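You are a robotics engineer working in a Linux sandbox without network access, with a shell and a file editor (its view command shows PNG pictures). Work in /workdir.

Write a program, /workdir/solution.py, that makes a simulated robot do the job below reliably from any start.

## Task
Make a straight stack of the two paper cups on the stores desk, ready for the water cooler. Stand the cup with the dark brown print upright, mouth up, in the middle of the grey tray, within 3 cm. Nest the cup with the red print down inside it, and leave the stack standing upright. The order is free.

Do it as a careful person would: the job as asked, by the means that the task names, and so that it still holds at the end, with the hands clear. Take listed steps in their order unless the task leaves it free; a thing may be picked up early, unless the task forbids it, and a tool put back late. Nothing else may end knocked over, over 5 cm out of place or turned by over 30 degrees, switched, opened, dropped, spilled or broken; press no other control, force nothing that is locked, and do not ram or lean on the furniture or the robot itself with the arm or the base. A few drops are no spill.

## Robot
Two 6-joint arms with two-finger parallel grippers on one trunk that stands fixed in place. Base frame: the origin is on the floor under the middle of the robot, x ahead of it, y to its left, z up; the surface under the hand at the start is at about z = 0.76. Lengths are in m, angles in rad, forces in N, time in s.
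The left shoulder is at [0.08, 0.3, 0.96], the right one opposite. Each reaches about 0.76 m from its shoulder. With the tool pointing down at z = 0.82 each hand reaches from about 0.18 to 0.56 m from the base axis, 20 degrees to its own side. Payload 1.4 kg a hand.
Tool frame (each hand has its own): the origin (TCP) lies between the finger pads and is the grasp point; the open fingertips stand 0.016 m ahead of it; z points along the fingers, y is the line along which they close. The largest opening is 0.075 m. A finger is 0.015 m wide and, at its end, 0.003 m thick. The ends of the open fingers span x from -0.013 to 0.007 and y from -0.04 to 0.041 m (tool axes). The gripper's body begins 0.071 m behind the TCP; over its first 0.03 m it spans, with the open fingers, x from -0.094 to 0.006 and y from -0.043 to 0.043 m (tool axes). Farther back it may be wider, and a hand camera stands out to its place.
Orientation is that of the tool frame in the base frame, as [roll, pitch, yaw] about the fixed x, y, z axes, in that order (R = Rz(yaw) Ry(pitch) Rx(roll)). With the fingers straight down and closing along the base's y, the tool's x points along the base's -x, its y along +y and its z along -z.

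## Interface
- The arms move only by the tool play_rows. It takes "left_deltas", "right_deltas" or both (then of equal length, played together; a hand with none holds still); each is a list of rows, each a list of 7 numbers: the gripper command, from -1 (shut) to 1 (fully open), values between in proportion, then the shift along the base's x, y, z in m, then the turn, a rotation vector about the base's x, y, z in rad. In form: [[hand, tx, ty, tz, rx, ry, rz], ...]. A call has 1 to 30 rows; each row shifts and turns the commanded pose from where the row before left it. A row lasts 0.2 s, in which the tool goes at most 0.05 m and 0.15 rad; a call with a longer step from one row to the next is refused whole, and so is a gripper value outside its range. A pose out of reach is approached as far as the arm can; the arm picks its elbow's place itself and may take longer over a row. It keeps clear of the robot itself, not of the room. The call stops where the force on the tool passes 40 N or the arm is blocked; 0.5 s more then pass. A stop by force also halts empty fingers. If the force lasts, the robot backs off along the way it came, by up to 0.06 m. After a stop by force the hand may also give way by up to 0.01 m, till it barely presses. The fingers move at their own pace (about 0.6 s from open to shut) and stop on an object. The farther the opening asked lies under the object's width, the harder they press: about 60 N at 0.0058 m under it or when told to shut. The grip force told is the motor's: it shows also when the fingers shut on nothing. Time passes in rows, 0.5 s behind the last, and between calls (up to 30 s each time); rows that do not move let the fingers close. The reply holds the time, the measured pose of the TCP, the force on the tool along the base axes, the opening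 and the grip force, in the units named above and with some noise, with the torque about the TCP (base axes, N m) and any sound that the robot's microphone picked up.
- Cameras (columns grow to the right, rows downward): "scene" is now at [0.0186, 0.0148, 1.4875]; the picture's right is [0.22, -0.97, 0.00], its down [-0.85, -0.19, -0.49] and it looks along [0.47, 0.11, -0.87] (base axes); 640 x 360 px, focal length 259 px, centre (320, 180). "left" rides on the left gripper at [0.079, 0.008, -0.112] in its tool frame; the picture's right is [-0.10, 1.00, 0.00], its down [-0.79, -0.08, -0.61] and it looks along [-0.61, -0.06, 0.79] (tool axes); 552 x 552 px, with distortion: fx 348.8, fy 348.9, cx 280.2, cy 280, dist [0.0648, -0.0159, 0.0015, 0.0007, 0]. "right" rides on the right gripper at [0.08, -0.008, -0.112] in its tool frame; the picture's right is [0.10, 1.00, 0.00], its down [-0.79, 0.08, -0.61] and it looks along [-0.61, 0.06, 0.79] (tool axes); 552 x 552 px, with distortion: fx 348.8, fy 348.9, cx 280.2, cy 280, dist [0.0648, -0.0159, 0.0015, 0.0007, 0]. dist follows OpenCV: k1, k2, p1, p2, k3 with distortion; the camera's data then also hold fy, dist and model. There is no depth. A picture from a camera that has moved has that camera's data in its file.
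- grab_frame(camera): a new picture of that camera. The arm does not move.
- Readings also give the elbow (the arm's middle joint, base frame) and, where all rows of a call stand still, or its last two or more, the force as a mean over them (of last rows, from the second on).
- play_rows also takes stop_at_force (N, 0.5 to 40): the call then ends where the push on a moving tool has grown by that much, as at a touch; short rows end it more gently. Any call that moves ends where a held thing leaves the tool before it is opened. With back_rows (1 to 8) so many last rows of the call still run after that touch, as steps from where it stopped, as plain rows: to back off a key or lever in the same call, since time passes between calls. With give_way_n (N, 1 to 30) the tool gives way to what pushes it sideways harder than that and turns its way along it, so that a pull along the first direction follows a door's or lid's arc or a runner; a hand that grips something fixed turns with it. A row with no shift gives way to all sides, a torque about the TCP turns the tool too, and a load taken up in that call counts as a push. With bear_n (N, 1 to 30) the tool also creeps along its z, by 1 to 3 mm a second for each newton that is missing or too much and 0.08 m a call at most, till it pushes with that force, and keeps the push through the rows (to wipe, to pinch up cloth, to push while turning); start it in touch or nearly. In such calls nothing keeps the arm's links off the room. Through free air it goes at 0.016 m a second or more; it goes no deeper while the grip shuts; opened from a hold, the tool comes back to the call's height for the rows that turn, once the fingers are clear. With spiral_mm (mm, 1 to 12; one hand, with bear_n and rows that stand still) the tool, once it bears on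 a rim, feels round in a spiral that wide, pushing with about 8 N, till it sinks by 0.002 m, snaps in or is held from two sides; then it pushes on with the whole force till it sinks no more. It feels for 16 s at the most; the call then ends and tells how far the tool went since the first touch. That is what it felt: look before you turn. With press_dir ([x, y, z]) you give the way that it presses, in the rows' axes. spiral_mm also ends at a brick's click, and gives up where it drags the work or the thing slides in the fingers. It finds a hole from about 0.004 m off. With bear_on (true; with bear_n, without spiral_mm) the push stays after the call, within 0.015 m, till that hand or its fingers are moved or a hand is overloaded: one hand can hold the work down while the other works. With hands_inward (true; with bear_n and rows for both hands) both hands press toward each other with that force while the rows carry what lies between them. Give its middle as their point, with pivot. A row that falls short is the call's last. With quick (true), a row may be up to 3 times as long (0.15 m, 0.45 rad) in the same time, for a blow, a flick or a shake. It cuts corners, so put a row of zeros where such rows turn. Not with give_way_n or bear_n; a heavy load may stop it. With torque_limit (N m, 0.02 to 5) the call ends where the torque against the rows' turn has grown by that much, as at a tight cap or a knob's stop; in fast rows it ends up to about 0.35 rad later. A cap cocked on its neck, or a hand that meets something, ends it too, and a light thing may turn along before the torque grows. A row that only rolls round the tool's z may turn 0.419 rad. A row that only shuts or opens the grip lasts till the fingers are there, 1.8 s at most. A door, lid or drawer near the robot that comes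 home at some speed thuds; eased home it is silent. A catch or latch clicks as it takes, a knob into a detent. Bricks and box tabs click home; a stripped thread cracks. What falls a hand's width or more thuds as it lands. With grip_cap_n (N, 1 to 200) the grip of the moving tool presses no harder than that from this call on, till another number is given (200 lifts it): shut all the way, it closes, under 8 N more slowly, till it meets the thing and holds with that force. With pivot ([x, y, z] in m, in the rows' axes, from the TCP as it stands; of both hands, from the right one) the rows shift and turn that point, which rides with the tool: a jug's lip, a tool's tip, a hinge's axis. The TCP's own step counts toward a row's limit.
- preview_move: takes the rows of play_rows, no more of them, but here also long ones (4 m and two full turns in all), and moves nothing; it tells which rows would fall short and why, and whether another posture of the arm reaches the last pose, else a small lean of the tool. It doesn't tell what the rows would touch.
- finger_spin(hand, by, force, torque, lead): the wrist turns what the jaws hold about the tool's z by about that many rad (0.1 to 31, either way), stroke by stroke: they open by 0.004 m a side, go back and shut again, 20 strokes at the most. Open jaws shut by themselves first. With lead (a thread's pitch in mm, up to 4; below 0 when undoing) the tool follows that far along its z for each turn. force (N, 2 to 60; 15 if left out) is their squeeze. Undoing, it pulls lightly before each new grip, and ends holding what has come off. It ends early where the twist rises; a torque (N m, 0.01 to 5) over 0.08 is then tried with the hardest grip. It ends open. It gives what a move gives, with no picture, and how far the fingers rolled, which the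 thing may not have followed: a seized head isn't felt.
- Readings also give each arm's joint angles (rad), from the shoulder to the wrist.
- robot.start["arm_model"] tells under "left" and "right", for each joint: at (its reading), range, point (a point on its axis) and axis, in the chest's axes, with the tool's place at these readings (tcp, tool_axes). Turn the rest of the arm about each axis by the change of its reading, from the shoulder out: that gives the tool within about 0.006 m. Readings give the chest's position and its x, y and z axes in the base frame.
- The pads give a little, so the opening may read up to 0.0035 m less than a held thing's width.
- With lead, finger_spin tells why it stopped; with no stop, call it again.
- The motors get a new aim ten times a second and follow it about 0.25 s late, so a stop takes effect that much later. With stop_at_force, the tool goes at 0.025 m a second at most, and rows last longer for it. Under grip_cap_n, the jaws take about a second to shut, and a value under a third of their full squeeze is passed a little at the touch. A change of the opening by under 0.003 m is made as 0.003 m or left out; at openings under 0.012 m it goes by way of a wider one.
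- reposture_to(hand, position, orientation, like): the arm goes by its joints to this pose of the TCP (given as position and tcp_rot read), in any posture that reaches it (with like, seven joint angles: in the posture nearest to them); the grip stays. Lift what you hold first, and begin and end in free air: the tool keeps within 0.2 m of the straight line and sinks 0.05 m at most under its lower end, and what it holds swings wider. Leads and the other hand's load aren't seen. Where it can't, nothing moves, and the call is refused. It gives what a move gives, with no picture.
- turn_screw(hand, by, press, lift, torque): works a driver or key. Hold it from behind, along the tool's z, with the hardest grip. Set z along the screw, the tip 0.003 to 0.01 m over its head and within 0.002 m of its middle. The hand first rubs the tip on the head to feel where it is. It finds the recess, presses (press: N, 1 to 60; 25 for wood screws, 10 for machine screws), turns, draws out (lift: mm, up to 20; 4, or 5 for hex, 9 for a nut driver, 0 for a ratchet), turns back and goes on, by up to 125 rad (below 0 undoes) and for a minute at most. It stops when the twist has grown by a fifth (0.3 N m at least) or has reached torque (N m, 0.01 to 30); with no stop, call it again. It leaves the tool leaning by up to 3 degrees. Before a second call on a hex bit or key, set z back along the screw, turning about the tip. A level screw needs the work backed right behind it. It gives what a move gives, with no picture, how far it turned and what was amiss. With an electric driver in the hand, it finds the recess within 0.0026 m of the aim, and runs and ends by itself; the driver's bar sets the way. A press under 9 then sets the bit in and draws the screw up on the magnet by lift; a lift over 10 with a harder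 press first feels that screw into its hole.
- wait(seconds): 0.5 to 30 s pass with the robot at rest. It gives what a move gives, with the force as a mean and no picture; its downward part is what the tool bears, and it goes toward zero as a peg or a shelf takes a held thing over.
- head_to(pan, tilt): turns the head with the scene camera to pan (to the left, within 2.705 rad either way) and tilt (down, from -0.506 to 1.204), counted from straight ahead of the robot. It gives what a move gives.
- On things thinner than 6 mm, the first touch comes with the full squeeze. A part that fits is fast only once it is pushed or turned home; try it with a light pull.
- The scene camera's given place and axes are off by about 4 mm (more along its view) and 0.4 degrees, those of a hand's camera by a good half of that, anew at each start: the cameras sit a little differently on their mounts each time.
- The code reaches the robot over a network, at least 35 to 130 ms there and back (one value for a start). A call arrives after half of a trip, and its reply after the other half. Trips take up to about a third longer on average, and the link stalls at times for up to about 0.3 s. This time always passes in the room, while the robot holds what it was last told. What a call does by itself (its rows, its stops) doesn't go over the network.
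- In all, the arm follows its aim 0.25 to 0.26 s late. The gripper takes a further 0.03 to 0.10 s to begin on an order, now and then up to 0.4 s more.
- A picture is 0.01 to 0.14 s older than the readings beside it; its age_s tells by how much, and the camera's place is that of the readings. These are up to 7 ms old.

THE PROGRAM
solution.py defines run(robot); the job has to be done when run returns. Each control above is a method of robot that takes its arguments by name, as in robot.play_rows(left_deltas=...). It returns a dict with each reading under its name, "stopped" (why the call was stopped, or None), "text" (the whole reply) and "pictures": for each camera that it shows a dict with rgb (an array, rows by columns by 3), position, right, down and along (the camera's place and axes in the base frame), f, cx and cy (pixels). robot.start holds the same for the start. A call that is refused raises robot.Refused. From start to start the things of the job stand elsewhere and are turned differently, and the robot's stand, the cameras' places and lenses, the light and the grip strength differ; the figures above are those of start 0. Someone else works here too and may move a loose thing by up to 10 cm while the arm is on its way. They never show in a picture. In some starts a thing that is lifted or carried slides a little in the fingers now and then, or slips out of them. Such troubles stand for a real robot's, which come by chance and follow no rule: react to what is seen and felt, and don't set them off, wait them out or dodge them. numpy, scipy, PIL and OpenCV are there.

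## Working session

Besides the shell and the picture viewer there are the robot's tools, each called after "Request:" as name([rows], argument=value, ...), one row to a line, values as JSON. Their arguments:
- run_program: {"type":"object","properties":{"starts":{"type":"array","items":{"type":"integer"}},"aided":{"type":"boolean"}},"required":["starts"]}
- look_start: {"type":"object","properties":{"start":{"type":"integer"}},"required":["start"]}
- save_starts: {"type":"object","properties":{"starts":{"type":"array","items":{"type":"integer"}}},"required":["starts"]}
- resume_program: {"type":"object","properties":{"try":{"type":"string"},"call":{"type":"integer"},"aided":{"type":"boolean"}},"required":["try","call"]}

Start 0 reads:
t: 0.0
left_position: [0.3976, 0.2979, 0.885]
left_tcp_rot: [-3.136, 0.003, 3.133]
left_force: [-0.8, -0.1, 0.6]
left_moment: [0.0, -0.01, -0.03]
left_gripper_width: 0.075
left_finger_force: 0.0
left_joint angles: [0.003, 0.466, 0.0, 1.628, 1.044, 1.566, -0.005]
left_elbow: [0.1991, 0.2991, 1.1961]
right_position: [0.3962, -0.2998, 0.8843]
right_tcp_rot: [-3.137, -0.003, -3.133]
right_force: [-0.2, 0.5, 0.3]
right_moment: [0.0, -0.02, -0.02]
right_gripper_width: 0.075
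right_finger_force: 0.1
right_joint angles: [0.005, 0.468, 0.0, 1.628, 1.047, 1.576, -0.003]
right_elbow: [0.1991, -0.2991, 1.1959]
chest position: [-0.0001, -0.0001, 0.96]
chest axes: [[1.0, 0.0, 0.0], [0.0, 1.0, 0.0], [0.0, 0.0, 1.0]]
head pan, tilt: [0.225, 1.063]
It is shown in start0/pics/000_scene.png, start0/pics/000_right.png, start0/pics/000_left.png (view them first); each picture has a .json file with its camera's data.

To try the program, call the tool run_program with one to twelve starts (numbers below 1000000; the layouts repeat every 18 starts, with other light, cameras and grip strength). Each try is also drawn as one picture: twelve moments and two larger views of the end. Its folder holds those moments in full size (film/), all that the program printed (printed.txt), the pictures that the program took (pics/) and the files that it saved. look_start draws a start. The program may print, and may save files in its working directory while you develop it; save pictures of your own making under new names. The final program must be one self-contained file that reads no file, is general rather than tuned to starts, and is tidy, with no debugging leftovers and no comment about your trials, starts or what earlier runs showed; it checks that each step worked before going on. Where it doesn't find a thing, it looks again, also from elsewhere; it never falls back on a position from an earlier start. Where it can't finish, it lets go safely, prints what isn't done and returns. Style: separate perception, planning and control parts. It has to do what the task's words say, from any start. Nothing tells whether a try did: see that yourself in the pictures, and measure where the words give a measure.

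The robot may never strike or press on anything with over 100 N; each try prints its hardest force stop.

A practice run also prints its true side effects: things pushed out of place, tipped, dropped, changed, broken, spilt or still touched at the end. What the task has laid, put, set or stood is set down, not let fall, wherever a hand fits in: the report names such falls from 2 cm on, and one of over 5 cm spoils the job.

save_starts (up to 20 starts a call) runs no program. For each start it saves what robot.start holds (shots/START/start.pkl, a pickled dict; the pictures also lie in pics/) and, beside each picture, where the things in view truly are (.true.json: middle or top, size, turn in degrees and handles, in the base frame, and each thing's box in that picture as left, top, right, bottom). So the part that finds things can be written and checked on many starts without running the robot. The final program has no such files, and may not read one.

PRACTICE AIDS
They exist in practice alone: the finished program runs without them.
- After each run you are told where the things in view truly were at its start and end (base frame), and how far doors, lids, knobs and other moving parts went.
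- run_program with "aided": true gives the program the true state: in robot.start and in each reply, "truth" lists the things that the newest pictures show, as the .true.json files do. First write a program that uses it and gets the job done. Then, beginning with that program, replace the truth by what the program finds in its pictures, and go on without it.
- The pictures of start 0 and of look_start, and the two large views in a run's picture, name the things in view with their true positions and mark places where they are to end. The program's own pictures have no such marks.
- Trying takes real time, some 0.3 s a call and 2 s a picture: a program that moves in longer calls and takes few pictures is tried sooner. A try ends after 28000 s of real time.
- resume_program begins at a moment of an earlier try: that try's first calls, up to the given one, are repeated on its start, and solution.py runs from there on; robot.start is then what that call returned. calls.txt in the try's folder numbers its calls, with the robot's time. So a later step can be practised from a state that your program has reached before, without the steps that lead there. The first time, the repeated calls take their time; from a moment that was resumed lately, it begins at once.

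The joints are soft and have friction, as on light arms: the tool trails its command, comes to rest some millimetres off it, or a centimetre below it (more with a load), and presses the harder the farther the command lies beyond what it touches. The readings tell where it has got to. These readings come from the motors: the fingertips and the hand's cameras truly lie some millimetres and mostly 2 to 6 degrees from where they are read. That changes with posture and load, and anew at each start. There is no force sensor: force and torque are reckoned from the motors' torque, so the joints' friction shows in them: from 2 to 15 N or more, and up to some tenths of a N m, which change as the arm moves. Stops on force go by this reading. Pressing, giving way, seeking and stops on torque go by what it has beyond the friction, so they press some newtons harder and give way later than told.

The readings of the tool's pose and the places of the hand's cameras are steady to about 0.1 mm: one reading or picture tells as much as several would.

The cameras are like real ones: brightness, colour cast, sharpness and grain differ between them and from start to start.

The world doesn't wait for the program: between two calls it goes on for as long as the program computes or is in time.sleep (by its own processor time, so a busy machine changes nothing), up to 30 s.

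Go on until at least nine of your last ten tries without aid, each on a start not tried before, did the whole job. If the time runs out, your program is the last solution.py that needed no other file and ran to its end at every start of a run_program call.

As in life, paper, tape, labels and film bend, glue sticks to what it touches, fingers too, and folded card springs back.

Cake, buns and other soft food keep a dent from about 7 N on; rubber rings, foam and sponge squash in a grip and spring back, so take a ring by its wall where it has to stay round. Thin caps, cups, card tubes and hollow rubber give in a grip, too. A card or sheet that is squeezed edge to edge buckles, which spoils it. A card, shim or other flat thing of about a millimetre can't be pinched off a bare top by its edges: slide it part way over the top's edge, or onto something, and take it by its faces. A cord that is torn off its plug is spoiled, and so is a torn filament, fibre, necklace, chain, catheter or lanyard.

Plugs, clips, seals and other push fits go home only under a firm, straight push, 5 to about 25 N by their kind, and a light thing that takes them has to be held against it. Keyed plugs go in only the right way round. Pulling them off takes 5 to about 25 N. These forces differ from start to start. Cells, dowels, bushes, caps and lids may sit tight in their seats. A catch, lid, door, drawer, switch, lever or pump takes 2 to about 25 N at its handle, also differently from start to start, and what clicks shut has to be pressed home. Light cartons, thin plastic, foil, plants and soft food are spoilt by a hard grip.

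```bash
cd /workdir; ls -laR . | head -50; cat start0/pics/*.json; nproc; python3 -c "import cv2, scipy, numpy; print(cv2.__version__, scipy.__version__, numpy.__version__)"
```

```text
.:
total 16
drwxr-xr-x  4 agent agent 4096 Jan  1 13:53 .
drwxr-xr-x 22 root  root  4096 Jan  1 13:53 ..
drwxr-xr-x  2 agent agent 4096 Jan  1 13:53 pics
drwxr-xr-x  3 agent agent 4096 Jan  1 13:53 start0

./pics:
total 8
drwxr-xr-x 2 agent agent 4096 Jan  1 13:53 .
drwxr-xr-x 4 agent agent 4096 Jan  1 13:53 ..

./start0:
total 12
drwxr-xr-x 3 agent agent 4096 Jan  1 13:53 .
drwxr-xr-x 4 agent agent 4096 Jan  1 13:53 ..
drwxr-xr-x 2 agent agent 4096 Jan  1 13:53 pics

./start0/pics:
total 1164
drwxr-xr-x 2 agent agent   4096 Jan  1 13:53 .
drwxr-xr-x 3 agent agent   4096 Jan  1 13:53 ..
-rw-r--r-- 1 agent agent    275 Jan  1  1970 000_left.json
-rw-r--r-- 1 agent agent 426085 Jan  1  1970 000_left.png
-rw-r--r-- 1 agent agent    278 Jan  1  1970 000_right.json
-rw-r--r-- 1 agent agent 399390 Jan  1  1970 000_right.png
-rw-r--r-- 1 agent agent    198 Jan  1  1970 000_scene.json
-rw-r--r-- 1 agent agent 338152 Jan  1  1970 000_scene.png
{"position": [0.3177, 0.3076, 0.997], "right": [0.1068, 0.9942, -0.0038], "down": [0.7842, -0.0819, 0.615], "along": [0.6112, -0.0688, -0.7885], "f": 348.8, "cx": 280.2, "cy": 280.0, "fy": 348.9, "dist": [0.0648, -0.0159, 0.0015, 0.0007, 0], "model": "radial", "age_s": 0.02}{"position": [0.3167, -0.3081, 0.9967], "right": [-0.1056, 0.9944, -0.0045], "down": [0.7881, 0.0865, 0.6094], "along": [0.6064, 0.0608, -0.7928], "f": 348.8, "cx": 280.2, "cy": 280.0, "fy": 348.9, "dist": [0.0648, -0.0159, 0.0015, 0.0007, 0], "model": "radial", "age_s": 0.018}{"position": [0.0186, 0.0148, 1.4875], "right": [0.2225, -0.9749, 0.0], "down": [-0.8515, -0.1943, -0.4871], "along":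 [0.4749, 0.1084, -0.8734], "f": 258.8, "cx": 320.0, "cy": 180.0, "age_s": 0.032}2
4.12.0 1.16.1 2.3.5
```

View /workdir/start0/pics/000_scene.png

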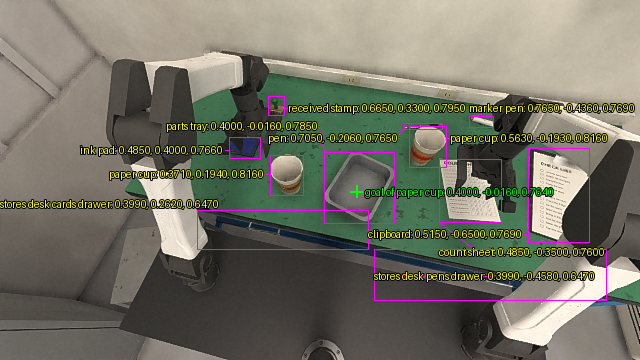

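View /workdir/start0/pics/000_right.png

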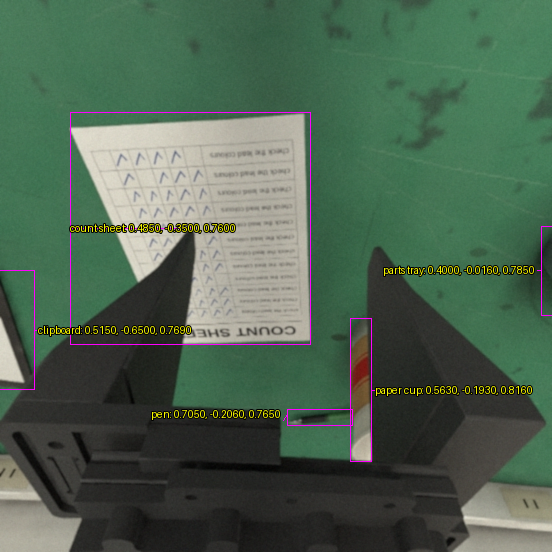

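View /workdir/start0/pics/000_left.png

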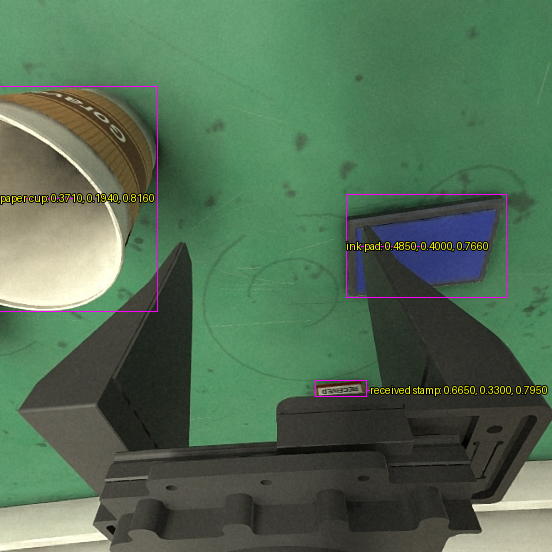

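Request:
save_starts(starts=[0,1,2,3,4,5,6,7,8,9,10,11,12,13,14,15,16,17])

```text
shots/0: start.pkl, pics/000_scene.true.json, pics/000_right.true.json, pics/000_left.true.json
shots/1: start.pkl, pics/000_scene.true.json, pics/000_right.true.json, pics/000_left.true.json
shots/2: start.pkl, pics/000_scene.true.json, pics/000_right.true.json, pics/000_left.true.json
shots/3: start.pkl, pics/000_scene.true.json, pics/000_right.true.json, pics/000_left.true.json
shots/4: start.pkl, pics/000_scene.true.json, pics/000_right.true.json, pics/000_left.true.json
shots/5: start.pkl, pics/000_scene.true.json, pics/000_right.true.json, pics/000_left.true.json
shots/6: start.pkl, pics/000_scene.true.json, pics/000_right.true.json, pics/000_left.true.json
shots/7: start.pkl, pics/000_scene.true.json, pics/000_right.true.json, pics/000_left.true.json
start 8: the simulator could not run this start; take another
shots/9: start.pkl, pics/000_scene.true.json, pics/000_right.true.json, pics/000_left.true.json
shots/10: start.pkl, pics/000_scene.true.json, pics/000_right.true.json, pics/000_left.true.json
shots/11: start.pkl, pics/000_scene.true.json, pics/000_right.true.json, pics/000_left.true.json
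shots/12: start.pkl, pics/000_scene.true.json, pics/000_right.true.json, pics/000_left.true.json
shots/13: start.pkl, pics/000_scene.true.json, pics/000_right.true.json, pics/000_left.true.json
shots/14: start.pkl, pics/000_scene.true.json, pics/000_right.true.json, pics/000_left.true.json
shots/15: start.pkl, pics/000_scene.true.json, pics/000_right.true.json, pics/000_left.true.json
shots/16: start.pkl, pics/000_scene.true.json, pics/000_right.true.json, pics/000_left.true.json
shots/17: start.pkl, pics/000_scene.true.json, pics/000_right.true.json, pics/000_left.true.json
```

```bash
cd /workdir; ls shots/0 shots/0/pics; cat shots/0/pics/000_scene.true.json; python3 -c "
import pickle
s=pickle.load(open('shots/0/start.pkl','rb'))
for k,v in s.items():
    if k=='pictures':
        for c,p in v.items(): print(c,{a:(b if a!='rgb' else b.shape) for a,b in p.items()})
    else: print(k,repr(v))
"
```

```text
shots/0:
pics
start.pkl

shots/0/pics:
000_left.json
000_left.png
000_left.true.json
000_right.json
000_right.png
000_right.true.json
000_scene.json
000_scene.png
000_scene.true.json
{"time_s": 0.0, "things": [{"name": "paper cup", "centre": [0.371, 0.194, 0.816], "size": [0.09, 0.088, 0.112], "yaw": -123.0, "tilt": 0, "foot_top_z": [0.76, 0.872], "box": [270, 155, 303, 195]}, {"name": "count parts tray", "top": [0.4, -0.016, 0.764], "size": [0.17, 0.12], "yaw": 162.0}, {"name": "paper cup", "centre": [0.563, -0.193, 0.816], "size": [0.09, 0.088, 0.112], "yaw": 68.0, "tilt": 0, "foot_top_z": [0.76, 0.872], "box": [409, 126, 446, 167]}, {"name": "count sheet", "centre": [0.485, -0.35, 0.76], "corners": [[0.599, -0.409, 0.76], [0.579, -0.262, 0.761], [0.371, -0.291, 0.76], [0.391, -0.438, 0.76]], "top_z": 0.761, "own_corners": [[0.371, -0.291, 0.76], [0.391, -0.438, 0.76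], [0.599, -0.409, 0.76], [0.579, -0.262, 0.761]], "lies_open": 1.0, "box": [439, 159, 501, 222]}, {"name": "ink pad", "centre": [0.485, 0.4, 0.766], "size": [0.11, 0.075, 0.012], "yaw": -90.0, "tilt": 0, "foot_top_z": [0.76, 0.772], "box": [229, 137, 260, 158]}, {"name": "stores desk cards drawer", "centre": [0.399, 0.262, 0.647], "handles": [[0.241, 0.262, 0.656]], "moves": "slides", "axis": [-1.0, 0.0, 0.0], "now": 0.0, "shut_open": [0.0, 0.288], "box": [197, 210, 368, 249]}, {"name": "stores desk pens drawer", "centre": [0.399, -0.458, 0.647], "handles": [[0.241, -0.458, 0.656]], "moves": "slides", "axis": [-1.0, 0.0, 0.0], "now": 0.0, "shut_open": [0.0, 0.288], "box": [374, 249, 606, 300]}, {"name": "received stamp", "centre": [0.665, 0.33, 0.795], "size": [0.054, 0.028, 0.071], "yaw": -90.0, "tilt": 0, "foot_top_z": [0.76, 0.831], "box": [268, 96, 284, 115]}, {"name": "parts tray", "centre": [0.4, -0.016, 0.785], "size": [0.19, 0.14, 0.05], "yaw": 162.0, "tilt": 0, "foot_top_z": [0.76, 0.81], "box": [324, 152, 394, 223]}, {"name": "pen", "centre": [0.705, -0.206, 0.765], "size": [0.142, 0.012, 0.01], "yaw": -70.0, "tilt": 0, "foot_top_z": [0.76, 0.77], "box": [404, 123, 442, 129]}, {"name": "clipboard", "centre": [0.515, -0.65, 0.769], "size": [0.228, 0.32, 0.018], "yaw": -100.0, "tilt": 0, "foot_top_z": [0.76, 0.778], "box": [528, 148, 589, 242]}, {"name": "marker pen", "centre": [0.765, -0.436, 0.769], "size": [0.135, 0.02, 0.018], "yaw": -100.0, "tilt": 0, "foot_top_z": [0.76, 0.778], "box": [469, 116, 493, 127]}]}stopped None
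text 't: 0.0\nleft_position: [0.3976, 0.2979, 0.885]\nleft_tcp_rot: [-3.136, 0.003, 3.133]\nleft_force: [-0.8, -0.1, 0.6]\nleft_moment: [0.0, -0.01, -0.03]\nleft_gripper_width: 0.075\nleft_finger_force: 0.0\nleft_joint angles: [0.003, 0.466, 0.0, 1.628, 1.044, 1.566, -0.005]\nleft_elbow: [0.1991, 0.2991, 1.1961]\nright_position: [0.3962, -0.2998, 0.8843]\nright_tcp_rot: [-3.137, -0.003, -3.133]\nright_force: [-0.2, 0.5, 0.3]\nright_moment: [0.0, -0.02, -0.02]\nright_gripper_width: 0.075\nright_finger_force: 0.1\nright_joint angles: [0.005, 0.468, 0.0, 1.628, 1.047, 1.576, -0.003]\nright_elbow: [0.1991, -0.2991, 1.1959]\nchest position: [-0.0001, -0.0001, 0.96]\nchest axes: [[1.0, 0.0, 0.0], [0.0, 1.0, 0.0], [0.0, 0.0, 1.0]]\nhead pan, tilt: [0.225, 1.063]'
t 0.0
left_position [0.3976, 0.2979, 0.885]
left_tcp_rot [-3.136, 0.003, 3.133]
left_force [-0.8, -0.1, 0.6]
left_moment [0.0, -0.01, -0.03]
left_gripper_width 0.075
left_finger_force 0.0
left_joint angles [0.003, 0.466, 0.0, 1.628, 1.044, 1.566, -0.005]
left_elbow [0.1991, 0.2991, 1.1961]
right_position [0.3962, -0.2998, 0.8843]
right_tcp_rot [-3.137, -0.003, -3.133]
right_force [-0.2, 0.5, 0.3]
right_moment [0.0, -0.02, -0.02]
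right_gripper_width 0.075
right_finger_force 0.1
right_joint angles [0.005, 0.468, 0.0, 1.628, 1.047, 1.576, -0.003]
right_elbow [0.1991, -0.2991, 1.1959]
chest position [-0.0001, -0.0001, 0.96]
chest axes [[1.0, 0.0, 0.0], [0.0, 1.0, 0.0], [0.0, 0.0, 1.0]]
head pan, tilt [0.225, 1.063]
scene {'position': array([0.0186, 0.0148, 1.4875]), 'right': array([ 0.2225, -0.9749,  0.    ]), 'down': array([-0.8515, -0.1943, -0.4871]), 'along': array([ 0.4749,  0.1084, -0.8734]), 'f': 258.8, 'cx': 320.0, 'cy': 180.0, 'age_s': 0.032, 'rgb': (360, 640, 3)}
right {'position': array([ 0.3167, -0.3081,  0.9967]), 'right': array([-0.1056,  0.9944, -0.0045]), 'down': array([0.7881, 0.0865, 0.6094]), 'along': array([ 0.6064,  0.0608, -0.7928]), 'f': 348.8, 'cx': 280.2, 'cy': 280.0, 'fy': 348.9, 'dist': array([ 0.0648, -0.0159,  0.0015,  0.0007,  0.    ]), 'model': 'radial', 'age_s': 0.018, 'rgb': (552, 552, 3)}
left {'position': array([0.3177, 0.3076, 0.997 ]), 'right': array([ 0.1068,  0.9942, -0.0038]), 'down': array([ 0.7842, -0.0819,  0.615 ]), 'along': array([ 0.6112, -0.0688, -0.7885]), 'f': 348.8, 'cx': 280.2, 'cy': 280.0, 'fy': 348.9, 'dist': array([ 0.0648, -0.0159,  0.0015,  0.0007,  0.    ]), 'model': 'radial', 'age_s': 0.02, 'rgb': (552, 552, 3)}
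arm_model {'left': {'at': [0.00384, 0.46565, 0.0, 1.62804, 1.04441, 1.56591, -0.00506], 'range': [[-2.58309, 3.01942], [-1.53589, 2.05949], [0.0, 0.0], [0.03491, 3.05433], [-1.53589, 1.53589], [0.03491, 3.10669], [-2.05949, 2.05949]], 'point': [[0.06, 0.3, -0.0409], [0.08, 0.2999, 0.0], [0.08, 0.2999, 0.0], [0.1985, 0.2995, 0.2359], [0.4408, 0.2985, 0.1655], [0.4805, 0.2984, 0.0916], [0.4411, 0.2984, 0.0562]], 'axis': [[0.0, 0.0, -1.0], [0.0038, 1.0, 0.0], [0.0, 0.0, 0.0], [0.0038, 1.0, 0.0], [0.0038, 1.0, 0.0], [1.0, -0.0038, 0.0034], [-0.0034, 0.0049, 1.0]], 'slides': [False, False, False, False, False, False, False], 'tcp': [0.3976, 0.2981, -0.0749], 'tool_axes': [[-1.0, 0.0089, -0.0034], [0.0089, 0.9999, -0.0049], [0.0034, -0.0049, -1.0]]}, 'right': {'at': [0.00436, 0.46775, 0.0, 1.62909, 1.04755, 1.57673, -0.00401], 'range': [[-2.58309, 3.01942], [-1.53589, 2.05949], [0.0, 0.0], [0.03491, 3.05433], [-1.53589, 1.53589], [0.03491, 3.10669], [-2.05949, 2.05949]], 'point': [[0.06, -0.3, -0.0409], [0.08, -0.2999, 0.0], [0.08, -0.2999, 0.0], [0.199, -0.2994, 0.2357], [0.441, -0.2983, 0.1645], [0.4803, -0.2981, 0.0904], [0.4407, -0.2985, 0.0552]], 'axis': [[0.0, 0.0, 1.0], [-0.0044, 1.0, 0.0], [0.0, 0.0, 0.0], [-0.0044, 1.0, 0.0], [-0.0044, 1.0, 0.0], [-1.0, -0.0044, 0.0028], [-0.0027, -0.0059, -1.0]], 'slides': [False, False, False, False, False, False, False], 'tcp': [0.3964, -0.2997, -0.0757], 'tool_axes': [[-1.0, -0.0085, 0.0028], [-0.0085, 0.9999, -0.0058], [-0.0027, -0.0059, -1.0]]}}
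```

```bash
cd /workdir; cat > tools_summary.py <<'E'
import json,glob,pickle,os,cv2,numpy as np
ims=[]
for i in range(18):
    if not os.path.exists(f'shots/{i}/start.pkl'): continue
    s=pickle.load(open(f'shots/{i}/start.pkl','rb'))
    t=json.load(open(f'shots/{i}/pics/000_scene.true.json'))
    print('== ',i,s['head pan, tilt'],s['left_position'],s['right_position'],s['pictures']['scene']['position'],s['pictures']['scene']['f'])
    for th in t['things']:
        if 'cup' in th['name'] or 'tray' in th['name']:
            print('   ',{k:v for k,v in th.items() if k!='box'})
    print('     others:',[(th['name'],th['centre']) for th in t['things'] if not('cup' in th['name'] or 'tray' in th['name'])])
    im=s['pictures']['scene']['rgb'][:,:,::-1].copy()
    cv2.putText(im,str(i),(5,25),0,0.9,(0,0,255),2)
    ims.append(im)
ims.append(ims[0]*0)
for k in range(3):
    g=ims[k*6:k*6+6]
    cv2.imwrite(f'pics/sheet{k}.png',np.vstack([np.hstack(g[j:j+2]) for j in (0,2,4)]))
E
python3 tools_summary.py
```

```text
==  0 [0.225, 1.063] [0.3976, 0.2979, 0.885] [0.3962, -0.2998, 0.8843] [0.0186 0.0148 1.4875] 258.8
    {'name': 'paper cup', 'centre': [0.371, 0.194, 0.816], 'size': [0.09, 0.088, 0.112], 'yaw': -123.0, 'tilt': 0, 'foot_top_z': [0.76, 0.872]}
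    {'name': 'count parts tray', 'top': [0.4, -0.016, 0.764], 'size': [0.17, 0.12], 'yaw': 162.0}
    {'name': 'paper cup', 'centre': [0.563, -0.193, 0.816], 'size': [0.09, 0.088, 0.112], 'yaw': 68.0, 'tilt': 0, 'foot_top_z': [0.76, 0.872]}
    {'name': 'parts tray', 'centre': [0.4, -0.016, 0.785], 'size': [0.19, 0.14, 0.05], 'yaw': 162.0, 'tilt': 0, 'foot_top_z': [0.76, 0.81]}
     others: [('count sheet', [0.485, -0.35, 0.76]), ('ink pad', [0.485, 0.4, 0.766]), ('stores desk cards drawer', [0.399, 0.262, 0.647]), ('stores desk pens drawer', [0.399, -0.458, 0.647]), ('received stamp', [0.665, 0.33, 0.795]), ('pen', [0.705, -0.206, 0.765]), ('clipboard', [0.515, -0.65, 0.769]), ('marker pen', [0.765, -0.436, 0.769])]
==  1 [0.298, 1.079] [0.3976, 0.3011, 0.8859] [0.3968, -0.3003, 0.8848] [0.0163 0.0192 1.4864] 237.7
    {'name': 'paper cup', 'centre': [0.448, 0.23, 0.816], 'size': [0.09, 0.088, 0.112], 'yaw': -26.0, 'tilt': 0, 'foot_top_z': [0.76, 0.872]}
    {'name': 'count parts tray', 'top': [0.341, 0.026, 0.764], 'size': [0.17, 0.12], 'yaw': 176.0}
    {'name': 'paper cup', 'centre': [0.381, -0.182, 0.816], 'size': [0.09, 0.088, 0.112], 'yaw': -110.0, 'tilt': 0, 'foot_top_z': [0.76, 0.872]}
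    {'name': 'parts tray', 'centre': [0.341, 0.026, 0.785], 'size': [0.19, 0.14, 0.05], 'yaw': 176.0, 'tilt': 0, 'foot_top_z': [0.76, 0.81]}
     others: [('count sheet', [0.485, -0.35, 0.76]), ('ink pad', [0.485, 0.4, 0.766]), ('stores desk cards drawer', [0.399, 0.262, 0.647]), ('pen', [0.589, -0.15, 0.765]), ('stores desk pens drawer', [0.399, -0.458, 0.647]), ('received stamp', [0.665, 0.33, 0.795]), ('marker pen', [0.649, -0.38, 0.769]), ('clipboard', [0.515, -0.65, 0.769])]
==  2 [-0.222, 0.909] [0.2951, 0.5657, 0.8873] [0.3976, -0.301, 0.8841] [ 0.0279 -0.0166  1.4984] 221.8
    {'name': 'paper cup', 'centre': [0.508, 0.282, 0.816], 'size': [0.09, 0.088, 0.112], 'yaw': 68.0, 'tilt': 0, 'foot_top_z': [0.76, 0.872]}
    {'name': 'count parts tray', 'top': [0.656, -0.005, 0.764], 'size': [0.17, 0.12], 'yaw': -173.0}
    {'name': 'paper cup', 'centre': [0.516, -0.254, 0.816], 'size': [0.09, 0.088, 0.112], 'yaw': -15.0, 'tilt': 0, 'foot_top_z': [0.76, 0.872]}
    {'name': 'paper cup', 'top': [0.508, 0.282, 0.765], 'size': [0.042, 0.042], 'yaw': 68.0}
    {'name': 'parts tray', 'centre': [0.656, -0.005, 0.785], 'size': [0.19, 0.14, 0.05], 'yaw': -173.0, 'tilt': 0, 'foot_top_z': [0.76, 0.81]}
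     others: [('count sheet', [0.635, -0.4, 0.76]), ('stores desk pens drawer', [0.549, -0.508, 0.647]), ('ink pad', [0.635, 0.35, 0.766])]
==  3 [-0.321, 0.873] [0.3969, 0.2976, 0.8855] [0.398, -0.2973, 0.8842] [ 0.0278 -0.0246  1.5011] 232.4
    {'name': 'paper cup', 'centre': [0.699, 0.211, 0.816], 'size': [0.09, 0.088, 0.112], 'yaw': 54.0, 'tilt': 0, 'foot_top_z': [0.76, 0.872]}
    {'name': 'count parts tray', 'top': [0.517, 0.102, 0.764], 'size': [0.17, 0.12], 'yaw': 177.0}
    {'name': 'paper cup', 'centre': [0.565, -0.169, 0.816], 'size': [0.09, 0.088, 0.112], 'yaw': -107.0, 'tilt': 0, 'foot_top_z': [0.76, 0.872]}
    {'name': 'paper cup', 'top': [0.699, 0.211, 0.765], 'size': [0.042, 0.042], 'yaw': 54.0}
    {'name': 'parts tray', 'centre': [0.517, 0.102, 0.785], 'size': [0.19, 0.14, 0.05], 'yaw': 177.0, 'tilt': 0, 'foot_top_z': [0.76, 0.81]}
     others: [('count sheet', [0.535, -0.35, 0.76]), ('ink pad', [0.535, 0.4, 0.766]), ('stores desk cards drawer', [0.449, 0.262, 0.647]), ('stores desk pens drawer', [0.449, -0.458, 0.647]), ('received stamp', [0.715, 0.33, 0.795]), ('issued stamp', [0.715, 0.45, 0.795]), ('clipboard', [0.565, -0.65, 0.769])]
==  4 [0.276, 1.028] [0.3948, 0.3016, 0.8923] [0.3991, -0.2998, 0.8842] [0.0199 0.0187 1.4898] 248.4
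    {'name': 'paper cup', 'centre': [0.65, 0.155, 0.816], 'size': [0.09, 0.088, 0.112], 'yaw': -118.0, 'tilt': 0, 'foot_top_z': [0.76, 0.872]}
    {'name': 'count parts tray', 'top': [0.599, -0.065, 0.764], 'size': [0.17, 0.12], 'yaw': 144.0}
    {'name': 'paper cup', 'centre': [0.395, -0.153, 0.816], 'size': [0.09, 0.088, 0.112], 'yaw': -164.0, 'tilt': 0, 'foot_top_z': [0.76, 0.872]}
    {'name': 'parts tray', 'centre': [0.599, -0.065, 0.785], 'size': [0.19, 0.14, 0.05], 'yaw': 144.0, 'tilt': 0, 'foot_top_z': [0.76, 0.81]}
     others: [('ink pad', [0.485, 0.35, 0.766]), ('count sheet', [0.485, -0.4, 0.76]), ('stores desk cards drawer', [0.399, 0.212, 0.647]), ('received stamp', [0.665, 0.28, 0.795]), ('issued stamp', [0.665, 0.4, 0.795]), ('stores desk pens drawer', [0.399, -0.508, 0.647]), ('pen', [0.773, -0.2, 0.765]), ('clipboard', [0.515, -0.7, 0.769])]
==  5 [-0.138, 1.009] [0.397, 0.2988, 0.8852] [0.3979, -0.3005, 0.8846] [ 0.0231 -0.0096  1.4912] 273.1
    {'name': 'paper cup', 'centre': [0.341, 0.271, 0.816], 'size': [0.09, 0.088, 0.112], 'yaw': -118.0, 'tilt': 0, 'foot_top_z': [0.76, 0.872]}
    {'name': 'count parts tray', 'top': [0.5, 0.146, 0.764], 'size': [0.17, 0.12], 'yaw': 91.0}
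    {'name': 'paper cup', 'centre': [0.356, -0.122, 0.816], 'size': [0.09, 0.088, 0.112], 'yaw': 60.0, 'tilt': 0, 'foot_top_z': [0.76, 0.872]}
    {'name': 'paper cup', 'top': [0.341, 0.271, 0.765], 'size': [0.042, 0.042], 'yaw': -118.0}
    {'name': 'parts tray', 'centre': [0.5, 0.146, 0.785], 'size': [0.19, 0.14, 0.05], 'yaw': 91.0, 'tilt': 0, 'foot_top_z': [0.76, 0.81]}
     others: [('count sheet', [0.485, -0.35, 0.76]), ('ink pad', [0.485, 0.4, 0.766]), ('stores desk cards drawer', [0.399, 0.262, 0.647]), ('stores desk pens drawer', [0.399, -0.458, 0.647]), ('received stamp', [0.665, 0.33, 0.795]), ('marker pen', [0.765, -0.318, 0.769]), ('pen', [0.705, -0.088, 0.765]), ('clipboard', [0.515, -0.65, 0.769])]
==  6 [-0.093, 1.18] [0.3979, 0.2997, 0.8861] [0.3077, -0.2999, 0.8848] [ 0.0116 -0.0054  1.4801] 245.1
    {'name': 'paper cup', 'centre': [0.339, 0.124, 0.816], 'size': [0.09, 0.088, 0.112], 'yaw': -23.0, 'tilt': 0, 'foot_top_z': [0.76, 0.872]}
    {'name': 'count parts tray', 'top': [0.554, 0.076, 0.764], 'size': [0.17, 0.12], 'yaw': -146.0}
    {'name': 'paper cup', 'centre': [0.367, -0.248, 0.816], 'size': [0.09, 0.088, 0.112], 'yaw': -49.0, 'tilt': 0, 'foot_top_z': [0.76, 0.872]}
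    {'name': 'parts tray', 'centre': [0.554, 0.076, 0.785], 'size': [0.19, 0.14, 0.05], 'yaw': -146.0, 'tilt': 0, 'foot_top_z': [0.76, 0.81]}
     others: [('ink pad', [0.535, 0.35, 0.766]), ('stores desk cards drawer', [0.449, 0.212, 0.647]), ('count sheet', [0.535, -0.4, 0.76]), ('received stamp', [0.715, 0.28, 0.795]), ('stores desk pens drawer', [0.449, -0.508, 0.647]), ('issued stamp', [0.715, 0.4, 0.795]), ('pen', [0.665, -0.2, 0.765])]
==  7 [-0.173, 1.089] [0.3977, 0.2994, 0.8855] [0.396, -0.3, 0.8849] [ 0.0174 -0.011   1.4857] 281.8
    {'name': 'paper cup', 'centre': [0.502, 0.163, 0.816], 'size': [0.09, 0.088, 0.112], 'yaw': 47.0, 'tilt': 0, 'foot_top_z': [0.76, 0.872]}
    {'name': 'count parts tray', 'top': [0.571, -0.024, 0.764], 'size': [0.17, 0.12], 'yaw': 20.0}
    {'name': 'paper cup', 'centre': [0.39, -0.203, 0.816], 'size': [0.09, 0.088, 0.112], 'yaw': 7.0, 'tilt': 0, 'foot_top_z': [0.76, 0.872]}
    {'name': 'parts tray', 'centre': [0.571, -0.024, 0.785], 'size': [0.19, 0.14, 0.05], 'yaw': 20.0, 'tilt': 0, 'foot_top_z': [0.76, 0.81]}
     others: [('pen', [0.521, -0.334, 0.765]), ('marker pen', [0.401, -0.54, 0.769]), ('count sheet', [0.166, -0.378, 0.76]), ('stores desk cards drawer', [0.538, 0.115, 0.647]), ('ink pad', [0.697, 0.152, 0.766])]
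==  9 [0.122, 1.072] [0.3978, 0.2998, 0.8854] [0.3974, -0.3026, 0.8843] [0.0191 0.008  1.4869] 266.8
    {'name': 'paper cup', 'centre': [0.448, 0.219, 0.816], 'size': [0.09, 0.088, 0.112], 'yaw': -114.0, 'tilt': 0, 'foot_top_z': [0.76, 0.872]}
    {'name': 'count parts tray', 'top': [0.394, 0.018, 0.764], 'size': [0.17, 0.12], 'yaw': 105.0}
    {'name': 'paper cup', 'centre': [0.329, -0.179, 0.816], 'size': [0.09, 0.088, 0.112], 'yaw': -59.0, 'tilt': 0, 'foot_top_z': [0.76, 0.872]}
    {'name': 'parts tray', 'centre': [0.394, 0.018, 0.785], 'size': [0.19, 0.14, 0.05], 'yaw': 105.0, 'tilt': 0, 'foot_top_z': [0.76, 0.81]}
     others: [('count sheet', [0.485, -0.35, 0.76]), ('ink pad', [0.485, 0.4, 0.766]), ('stores desk cards drawer', [0.399, 0.262, 0.647]), ('stores desk pens drawer', [0.399, -0.458, 0.647]), ('received stamp', [0.665, 0.33, 0.795]), ('pen', [0.624, -0.15, 0.765]), ('marker pen', [0.684, -0.38, 0.769]), ('clipboard', [0.515, -0.65, 0.769])]
==  10 [-0.569, 0.97] [0.3951, 0.3007, 0.8881] [0.3973, -0.2978, 0.8842] [ 0.0148 -0.0389  1.4938] 239.2
    {'name': 'paper cup', 'centre': [0.486, 0.016, 0.816], 'size': [0.09, 0.088, 0.112], 'yaw': -62.0, 'tilt': 0, 'foot_top_z': [0.76, 0.872]}
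    {'name': 'count parts tray', 'top': [0.46, -0.289, 0.764], 'size': [0.17, 0.12], 'yaw': 115.0}
    {'name': 'paper cup', 'centre': [0.268, -0.404, 0.816], 'size': [0.09, 0.088, 0.112], 'yaw': 95.0, 'tilt': 0, 'foot_top_z': [0.76, 0.872]}
    {'name': 'parts tray', 'centre': [0.46, -0.289, 0.785], 'size': [0.19, 0.14, 0.05], 'yaw': 115.0, 'tilt': 0, 'foot_top_z': [0.76, 0.81]}
     others: [('pen', [0.396, -0.537, 0.765]), ('stores desk cards drawer', [0.503, -0.062, 0.647]), ('received stamp', [0.739, -0.202, 0.795]), ('count sheet', [0.131, -0.555, 0.76]), ('ink pad', [0.661, -0.025, 0.766])]
==  11 [-0.031, 0.941] [0.3983, 0.3033, 0.8859] [0.3977, -0.3026, 0.8841] [ 0.0278 -0.0023  1.496 ] 282.6
    {'name': 'paper cup', 'centre': [0.285, 0.185, 0.816], 'size': [0.09, 0.088, 0.112], 'yaw': -70.0, 'tilt': 0, 'foot_top_z': [0.76, 0.872]}
    {'name': 'count parts tray', 'top': [0.537, 0.126, 0.764], 'size': [0.17, 0.12], 'yaw': 177.0}
    {'name': 'paper cup', 'centre': [0.518, -0.177, 0.816], 'size': [0.09, 0.088, 0.112], 'yaw': -154.0, 'tilt': 0, 'foot_top_z': [0.76, 0.872]}
    {'name': 'parts tray', 'centre': [0.537, 0.126, 0.785], 'size': [0.19, 0.14, 0.05], 'yaw': 177.0, 'tilt': 0, 'foot_top_z': [0.76, 0.81]}
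     others: [('count sheet', [0.485, -0.35, 0.76]), ('ink pad', [0.485, 0.4, 0.766]), ('stores desk cards drawer', [0.399, 0.262, 0.647]), ('stores desk pens drawer', [0.399, -0.458, 0.647]), ('received stamp', [0.665, 0.33, 0.795]), ('pen', [0.641, -0.15, 0.765]), ('marker pen', [0.701, -0.38, 0.769]), ('clipboard', [0.515, -0.65, 0.769])]
==  12 [0.239, 0.803] [0.3932, 0.3001, 0.8891] [0.3968, -0.3007, 0.8846] [0.033  0.0193 1.5068] 290.3
    {'name': 'paper cup', 'centre': [0.514, 0.269, 0.816], 'size': [0.09, 0.088, 0.112], 'yaw': 57.0, 'tilt': 0, 'foot_top_z': [0.76, 0.872]}
    {'name': 'count parts tray', 'top': [0.532, 0.046, 0.764], 'size': [0.17, 0.12], 'yaw': 13.0}
    {'name': 'paper cup', 'centre': [0.486, -0.113, 0.816], 'size': [0.09, 0.088, 0.112], 'yaw': -162.0, 'tilt': 0, 'foot_top_z': [0.76, 0.872]}
    {'name': 'parts tray', 'centre': [0.532, 0.046, 0.785], 'size': [0.19, 0.14, 0.05], 'yaw': 13.0, 'tilt': 0, 'foot_top_z': [0.76, 0.81]}
     others: [('count sheet', [0.485, -0.35, 0.76]), ('ink pad', [0.485, 0.4, 0.766]), ('stores desk cards drawer', [0.399, 0.262, 0.647]), ('received stamp', [0.665, 0.33, 0.795]), ('pen', [0.733, -0.15, 0.765]), ('clipboard', [0.515, -0.65, 0.769]), ('marker pen', [0.793, -0.38, 0.769])]
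==  13 [-0.579, 0.824] [0.397, 0.3012, 0.8857] [0.3984, -0.2999, 0.884] [ 0.0216 -0.0443  1.5046] 256.9
    {'name': 'paper cup', 'centre': [0.528, -0.031, 0.816], 'size': [0.09, 0.088, 0.112], 'yaw': 73.0, 'tilt': 0, 'foot_top_z': [0.76, 0.872]}
    {'name': 'count parts tray', 'top': [0.426, -0.271, 0.764], 'size': [0.17, 0.12], 'yaw': -16.0}
    {'name': 'parts tray', 'centre': [0.426, -0.271, 0.785], 'size': [0.19, 0.14, 0.05], 'yaw': -16.0, 'tilt': 0, 'foot_top_z': [0.76, 0.81]}
     others: [('pen', [0.484, -0.584, 0.765]), ('stores desk cards drawer', [0.538, -0.097, 0.647]), ('received stamp', [0.774, -0.237, 0.795]), ('count sheet', [0.166, -0.59, 0.76]), ('ink pad', [0.697, -0.06, 0.766])]
==  14 [0.312, 0.787] [0.396, 0.301, 0.8847] [0.397, -0.3017, 0.8843] [0.0321 0.0252 1.5081] 234.0
    {'name': 'paper cup', 'centre': [0.576, 0.274, 0.816], 'size': [0.09, 0.088, 0.112], 'yaw': -91.0, 'tilt': 0, 'foot_top_z': [0.76, 0.872]}
    {'name': 'count parts tray', 'top': [0.429, 0.179, 0.764], 'size': [0.17, 0.12], 'yaw': -91.0}
    {'name': 'paper cup', 'centre': [0.446, -0.039, 0.816], 'size': [0.09, 0.088, 0.112], 'yaw': -119.0, 'tilt': 0, 'foot_top_z': [0.76, 0.872]}
    {'name': 'paper cup', 'top': [0.576, 0.274, 0.765], 'size': [0.042, 0.042], 'yaw': -91.0}
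    {'name': 'parts tray', 'centre': [0.429, 0.179, 0.785], 'size': [0.19, 0.14, 0.05], 'yaw': -91.0, 'tilt': 0, 'foot_top_z': [0.76, 0.81]}
     others: [('count sheet', [0.485, -0.35, 0.76]), ('ink pad', [0.485, 0.4, 0.766]), ('stores desk cards drawer', [0.399, 0.262, 0.647]), ('stores desk pens drawer', [0.399, -0.458, 0.647]), ('received stamp', [0.665, 0.33, 0.795]), ('marker pen', [0.765, -0.297, 0.769]), ('clipboard', [0.515, -0.65, 0.769]), ('pen', [0.705, -0.067, 0.765])]
==  15 [-0.075, 1.023] [0.3977, 0.3032, 0.8853] [0.3969, -0.3029, 0.8845] [ 0.0228 -0.0051  1.4902] 237.7
    {'name': 'paper cup', 'centre': [0.352, 0.185, 0.816], 'size': [0.09, 0.088, 0.112], 'yaw': -166.0, 'tilt': 0, 'foot_top_z': [0.76, 0.872]}
    {'name': 'count parts tray', 'top': [0.343, 0.014, 0.764], 'size': [0.17, 0.12], 'yaw': -7.0}
    {'name': 'paper cup', 'centre': [0.294, -0.201, 0.816], 'size': [0.09, 0.088, 0.112], 'yaw': -66.0, 'tilt': 0, 'foot_top_z': [0.76, 0.872]}
    {'name': 'parts tray', 'centre': [0.343, 0.014, 0.785], 'size': [0.19, 0.14, 0.05], 'yaw': -7.0, 'tilt': 0, 'foot_top_z': [0.76, 0.81]}
     others: [('count sheet', [0.435, -0.35, 0.76]), ('ink pad', [0.435, 0.4, 0.766]), ('received stamp', [0.615, 0.33, 0.795]), ('pen', [0.582, -0.15, 0.765]), ('marker pen', [0.642, -0.38, 0.769]), ('clipboard', [0.465, -0.65, 0.769])]
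==  16 [0.466, 0.988] [0.3067, 0.3, 0.8841] [0.3966, -0.3008, 0.8842] [0.0174 0.032  1.4926] 283.6
    {'name': 'paper cup', 'centre': [0.454, 0.259, 0.816], 'size': [0.09, 0.088, 0.112], 'yaw': -137.0, 'tilt': 0, 'foot_top_z': [0.76, 0.872]}
    {'name': 'count parts tray', 'top': [0.46, 0.055, 0.764], 'size': [0.17, 0.12], 'yaw': 2.0}
    {'name': 'paper cup', 'centre': [0.384, -0.102, 0.816], 'size': [0.09, 0.088, 0.112], 'yaw': 120.0, 'tilt': 0, 'foot_top_z': [0.76, 0.872]}
    {'name': 'parts tray', 'centre': [0.46, 0.055, 0.785], 'size': [0.19, 0.14, 0.05], 'yaw': 2.0, 'tilt': 0, 'foot_top_z': [0.76, 0.81]}
     others: [('count sheet', [0.485, -0.35, 0.76]), ('ink pad', [0.485, 0.4, 0.766]), ('stores desk cards drawer', [0.399, 0.262, 0.647]), ('stores desk pens drawer', [0.399, -0.458, 0.647]), ('received stamp', [0.665, 0.33, 0.795]), ('clipboard', [0.515, -0.65, 0.769]), ('pen', [0.751, -0.15, 0.765]), ('marker pen', [0.811, -0.38, 0.769])]
==  17 [0.035, 1.012] [0.2523, 0.5946, 0.8902] [0.3976, -0.303, 0.8837] [0.0235 0.0024 1.4909] 244.8
    {'name': 'paper cup', 'centre': [0.442, 0.29, 0.816], 'size': [0.09, 0.088, 0.112], 'yaw': -139.0, 'tilt': 0, 'foot_top_z': [0.76, 0.872]}
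    {'name': 'count parts tray', 'top': [0.296, 0.05, 0.764], 'size': [0.17, 0.12], 'yaw': 99.0}
    {'name': 'paper cup', 'centre': [0.455, -0.137, 0.816], 'size': [0.09, 0.088, 0.112], 'yaw': 2.0, 'tilt': 0, 'foot_top_z': [0.76, 0.872]}
    {'name': 'parts tray', 'centre': [0.296, 0.05, 0.785], 'size': [0.19, 0.14, 0.05], 'yaw': 99.0, 'tilt': 0, 'foot_top_z': [0.76, 0.81]}
     others: [('count sheet', [0.435, -0.3, 0.76]), ('ink pad', [0.435, 0.45, 0.766]), ('marker pen', [0.667, -0.33, 0.769]), ('pen', [0.607, -0.1, 0.765]), ('clipboard', [0.465, -0.6, 0.769]), ('issued stamp', [0.615, 0.5, 0.795]), ('received stamp', [0.615, 0.38, 0.795])]
```

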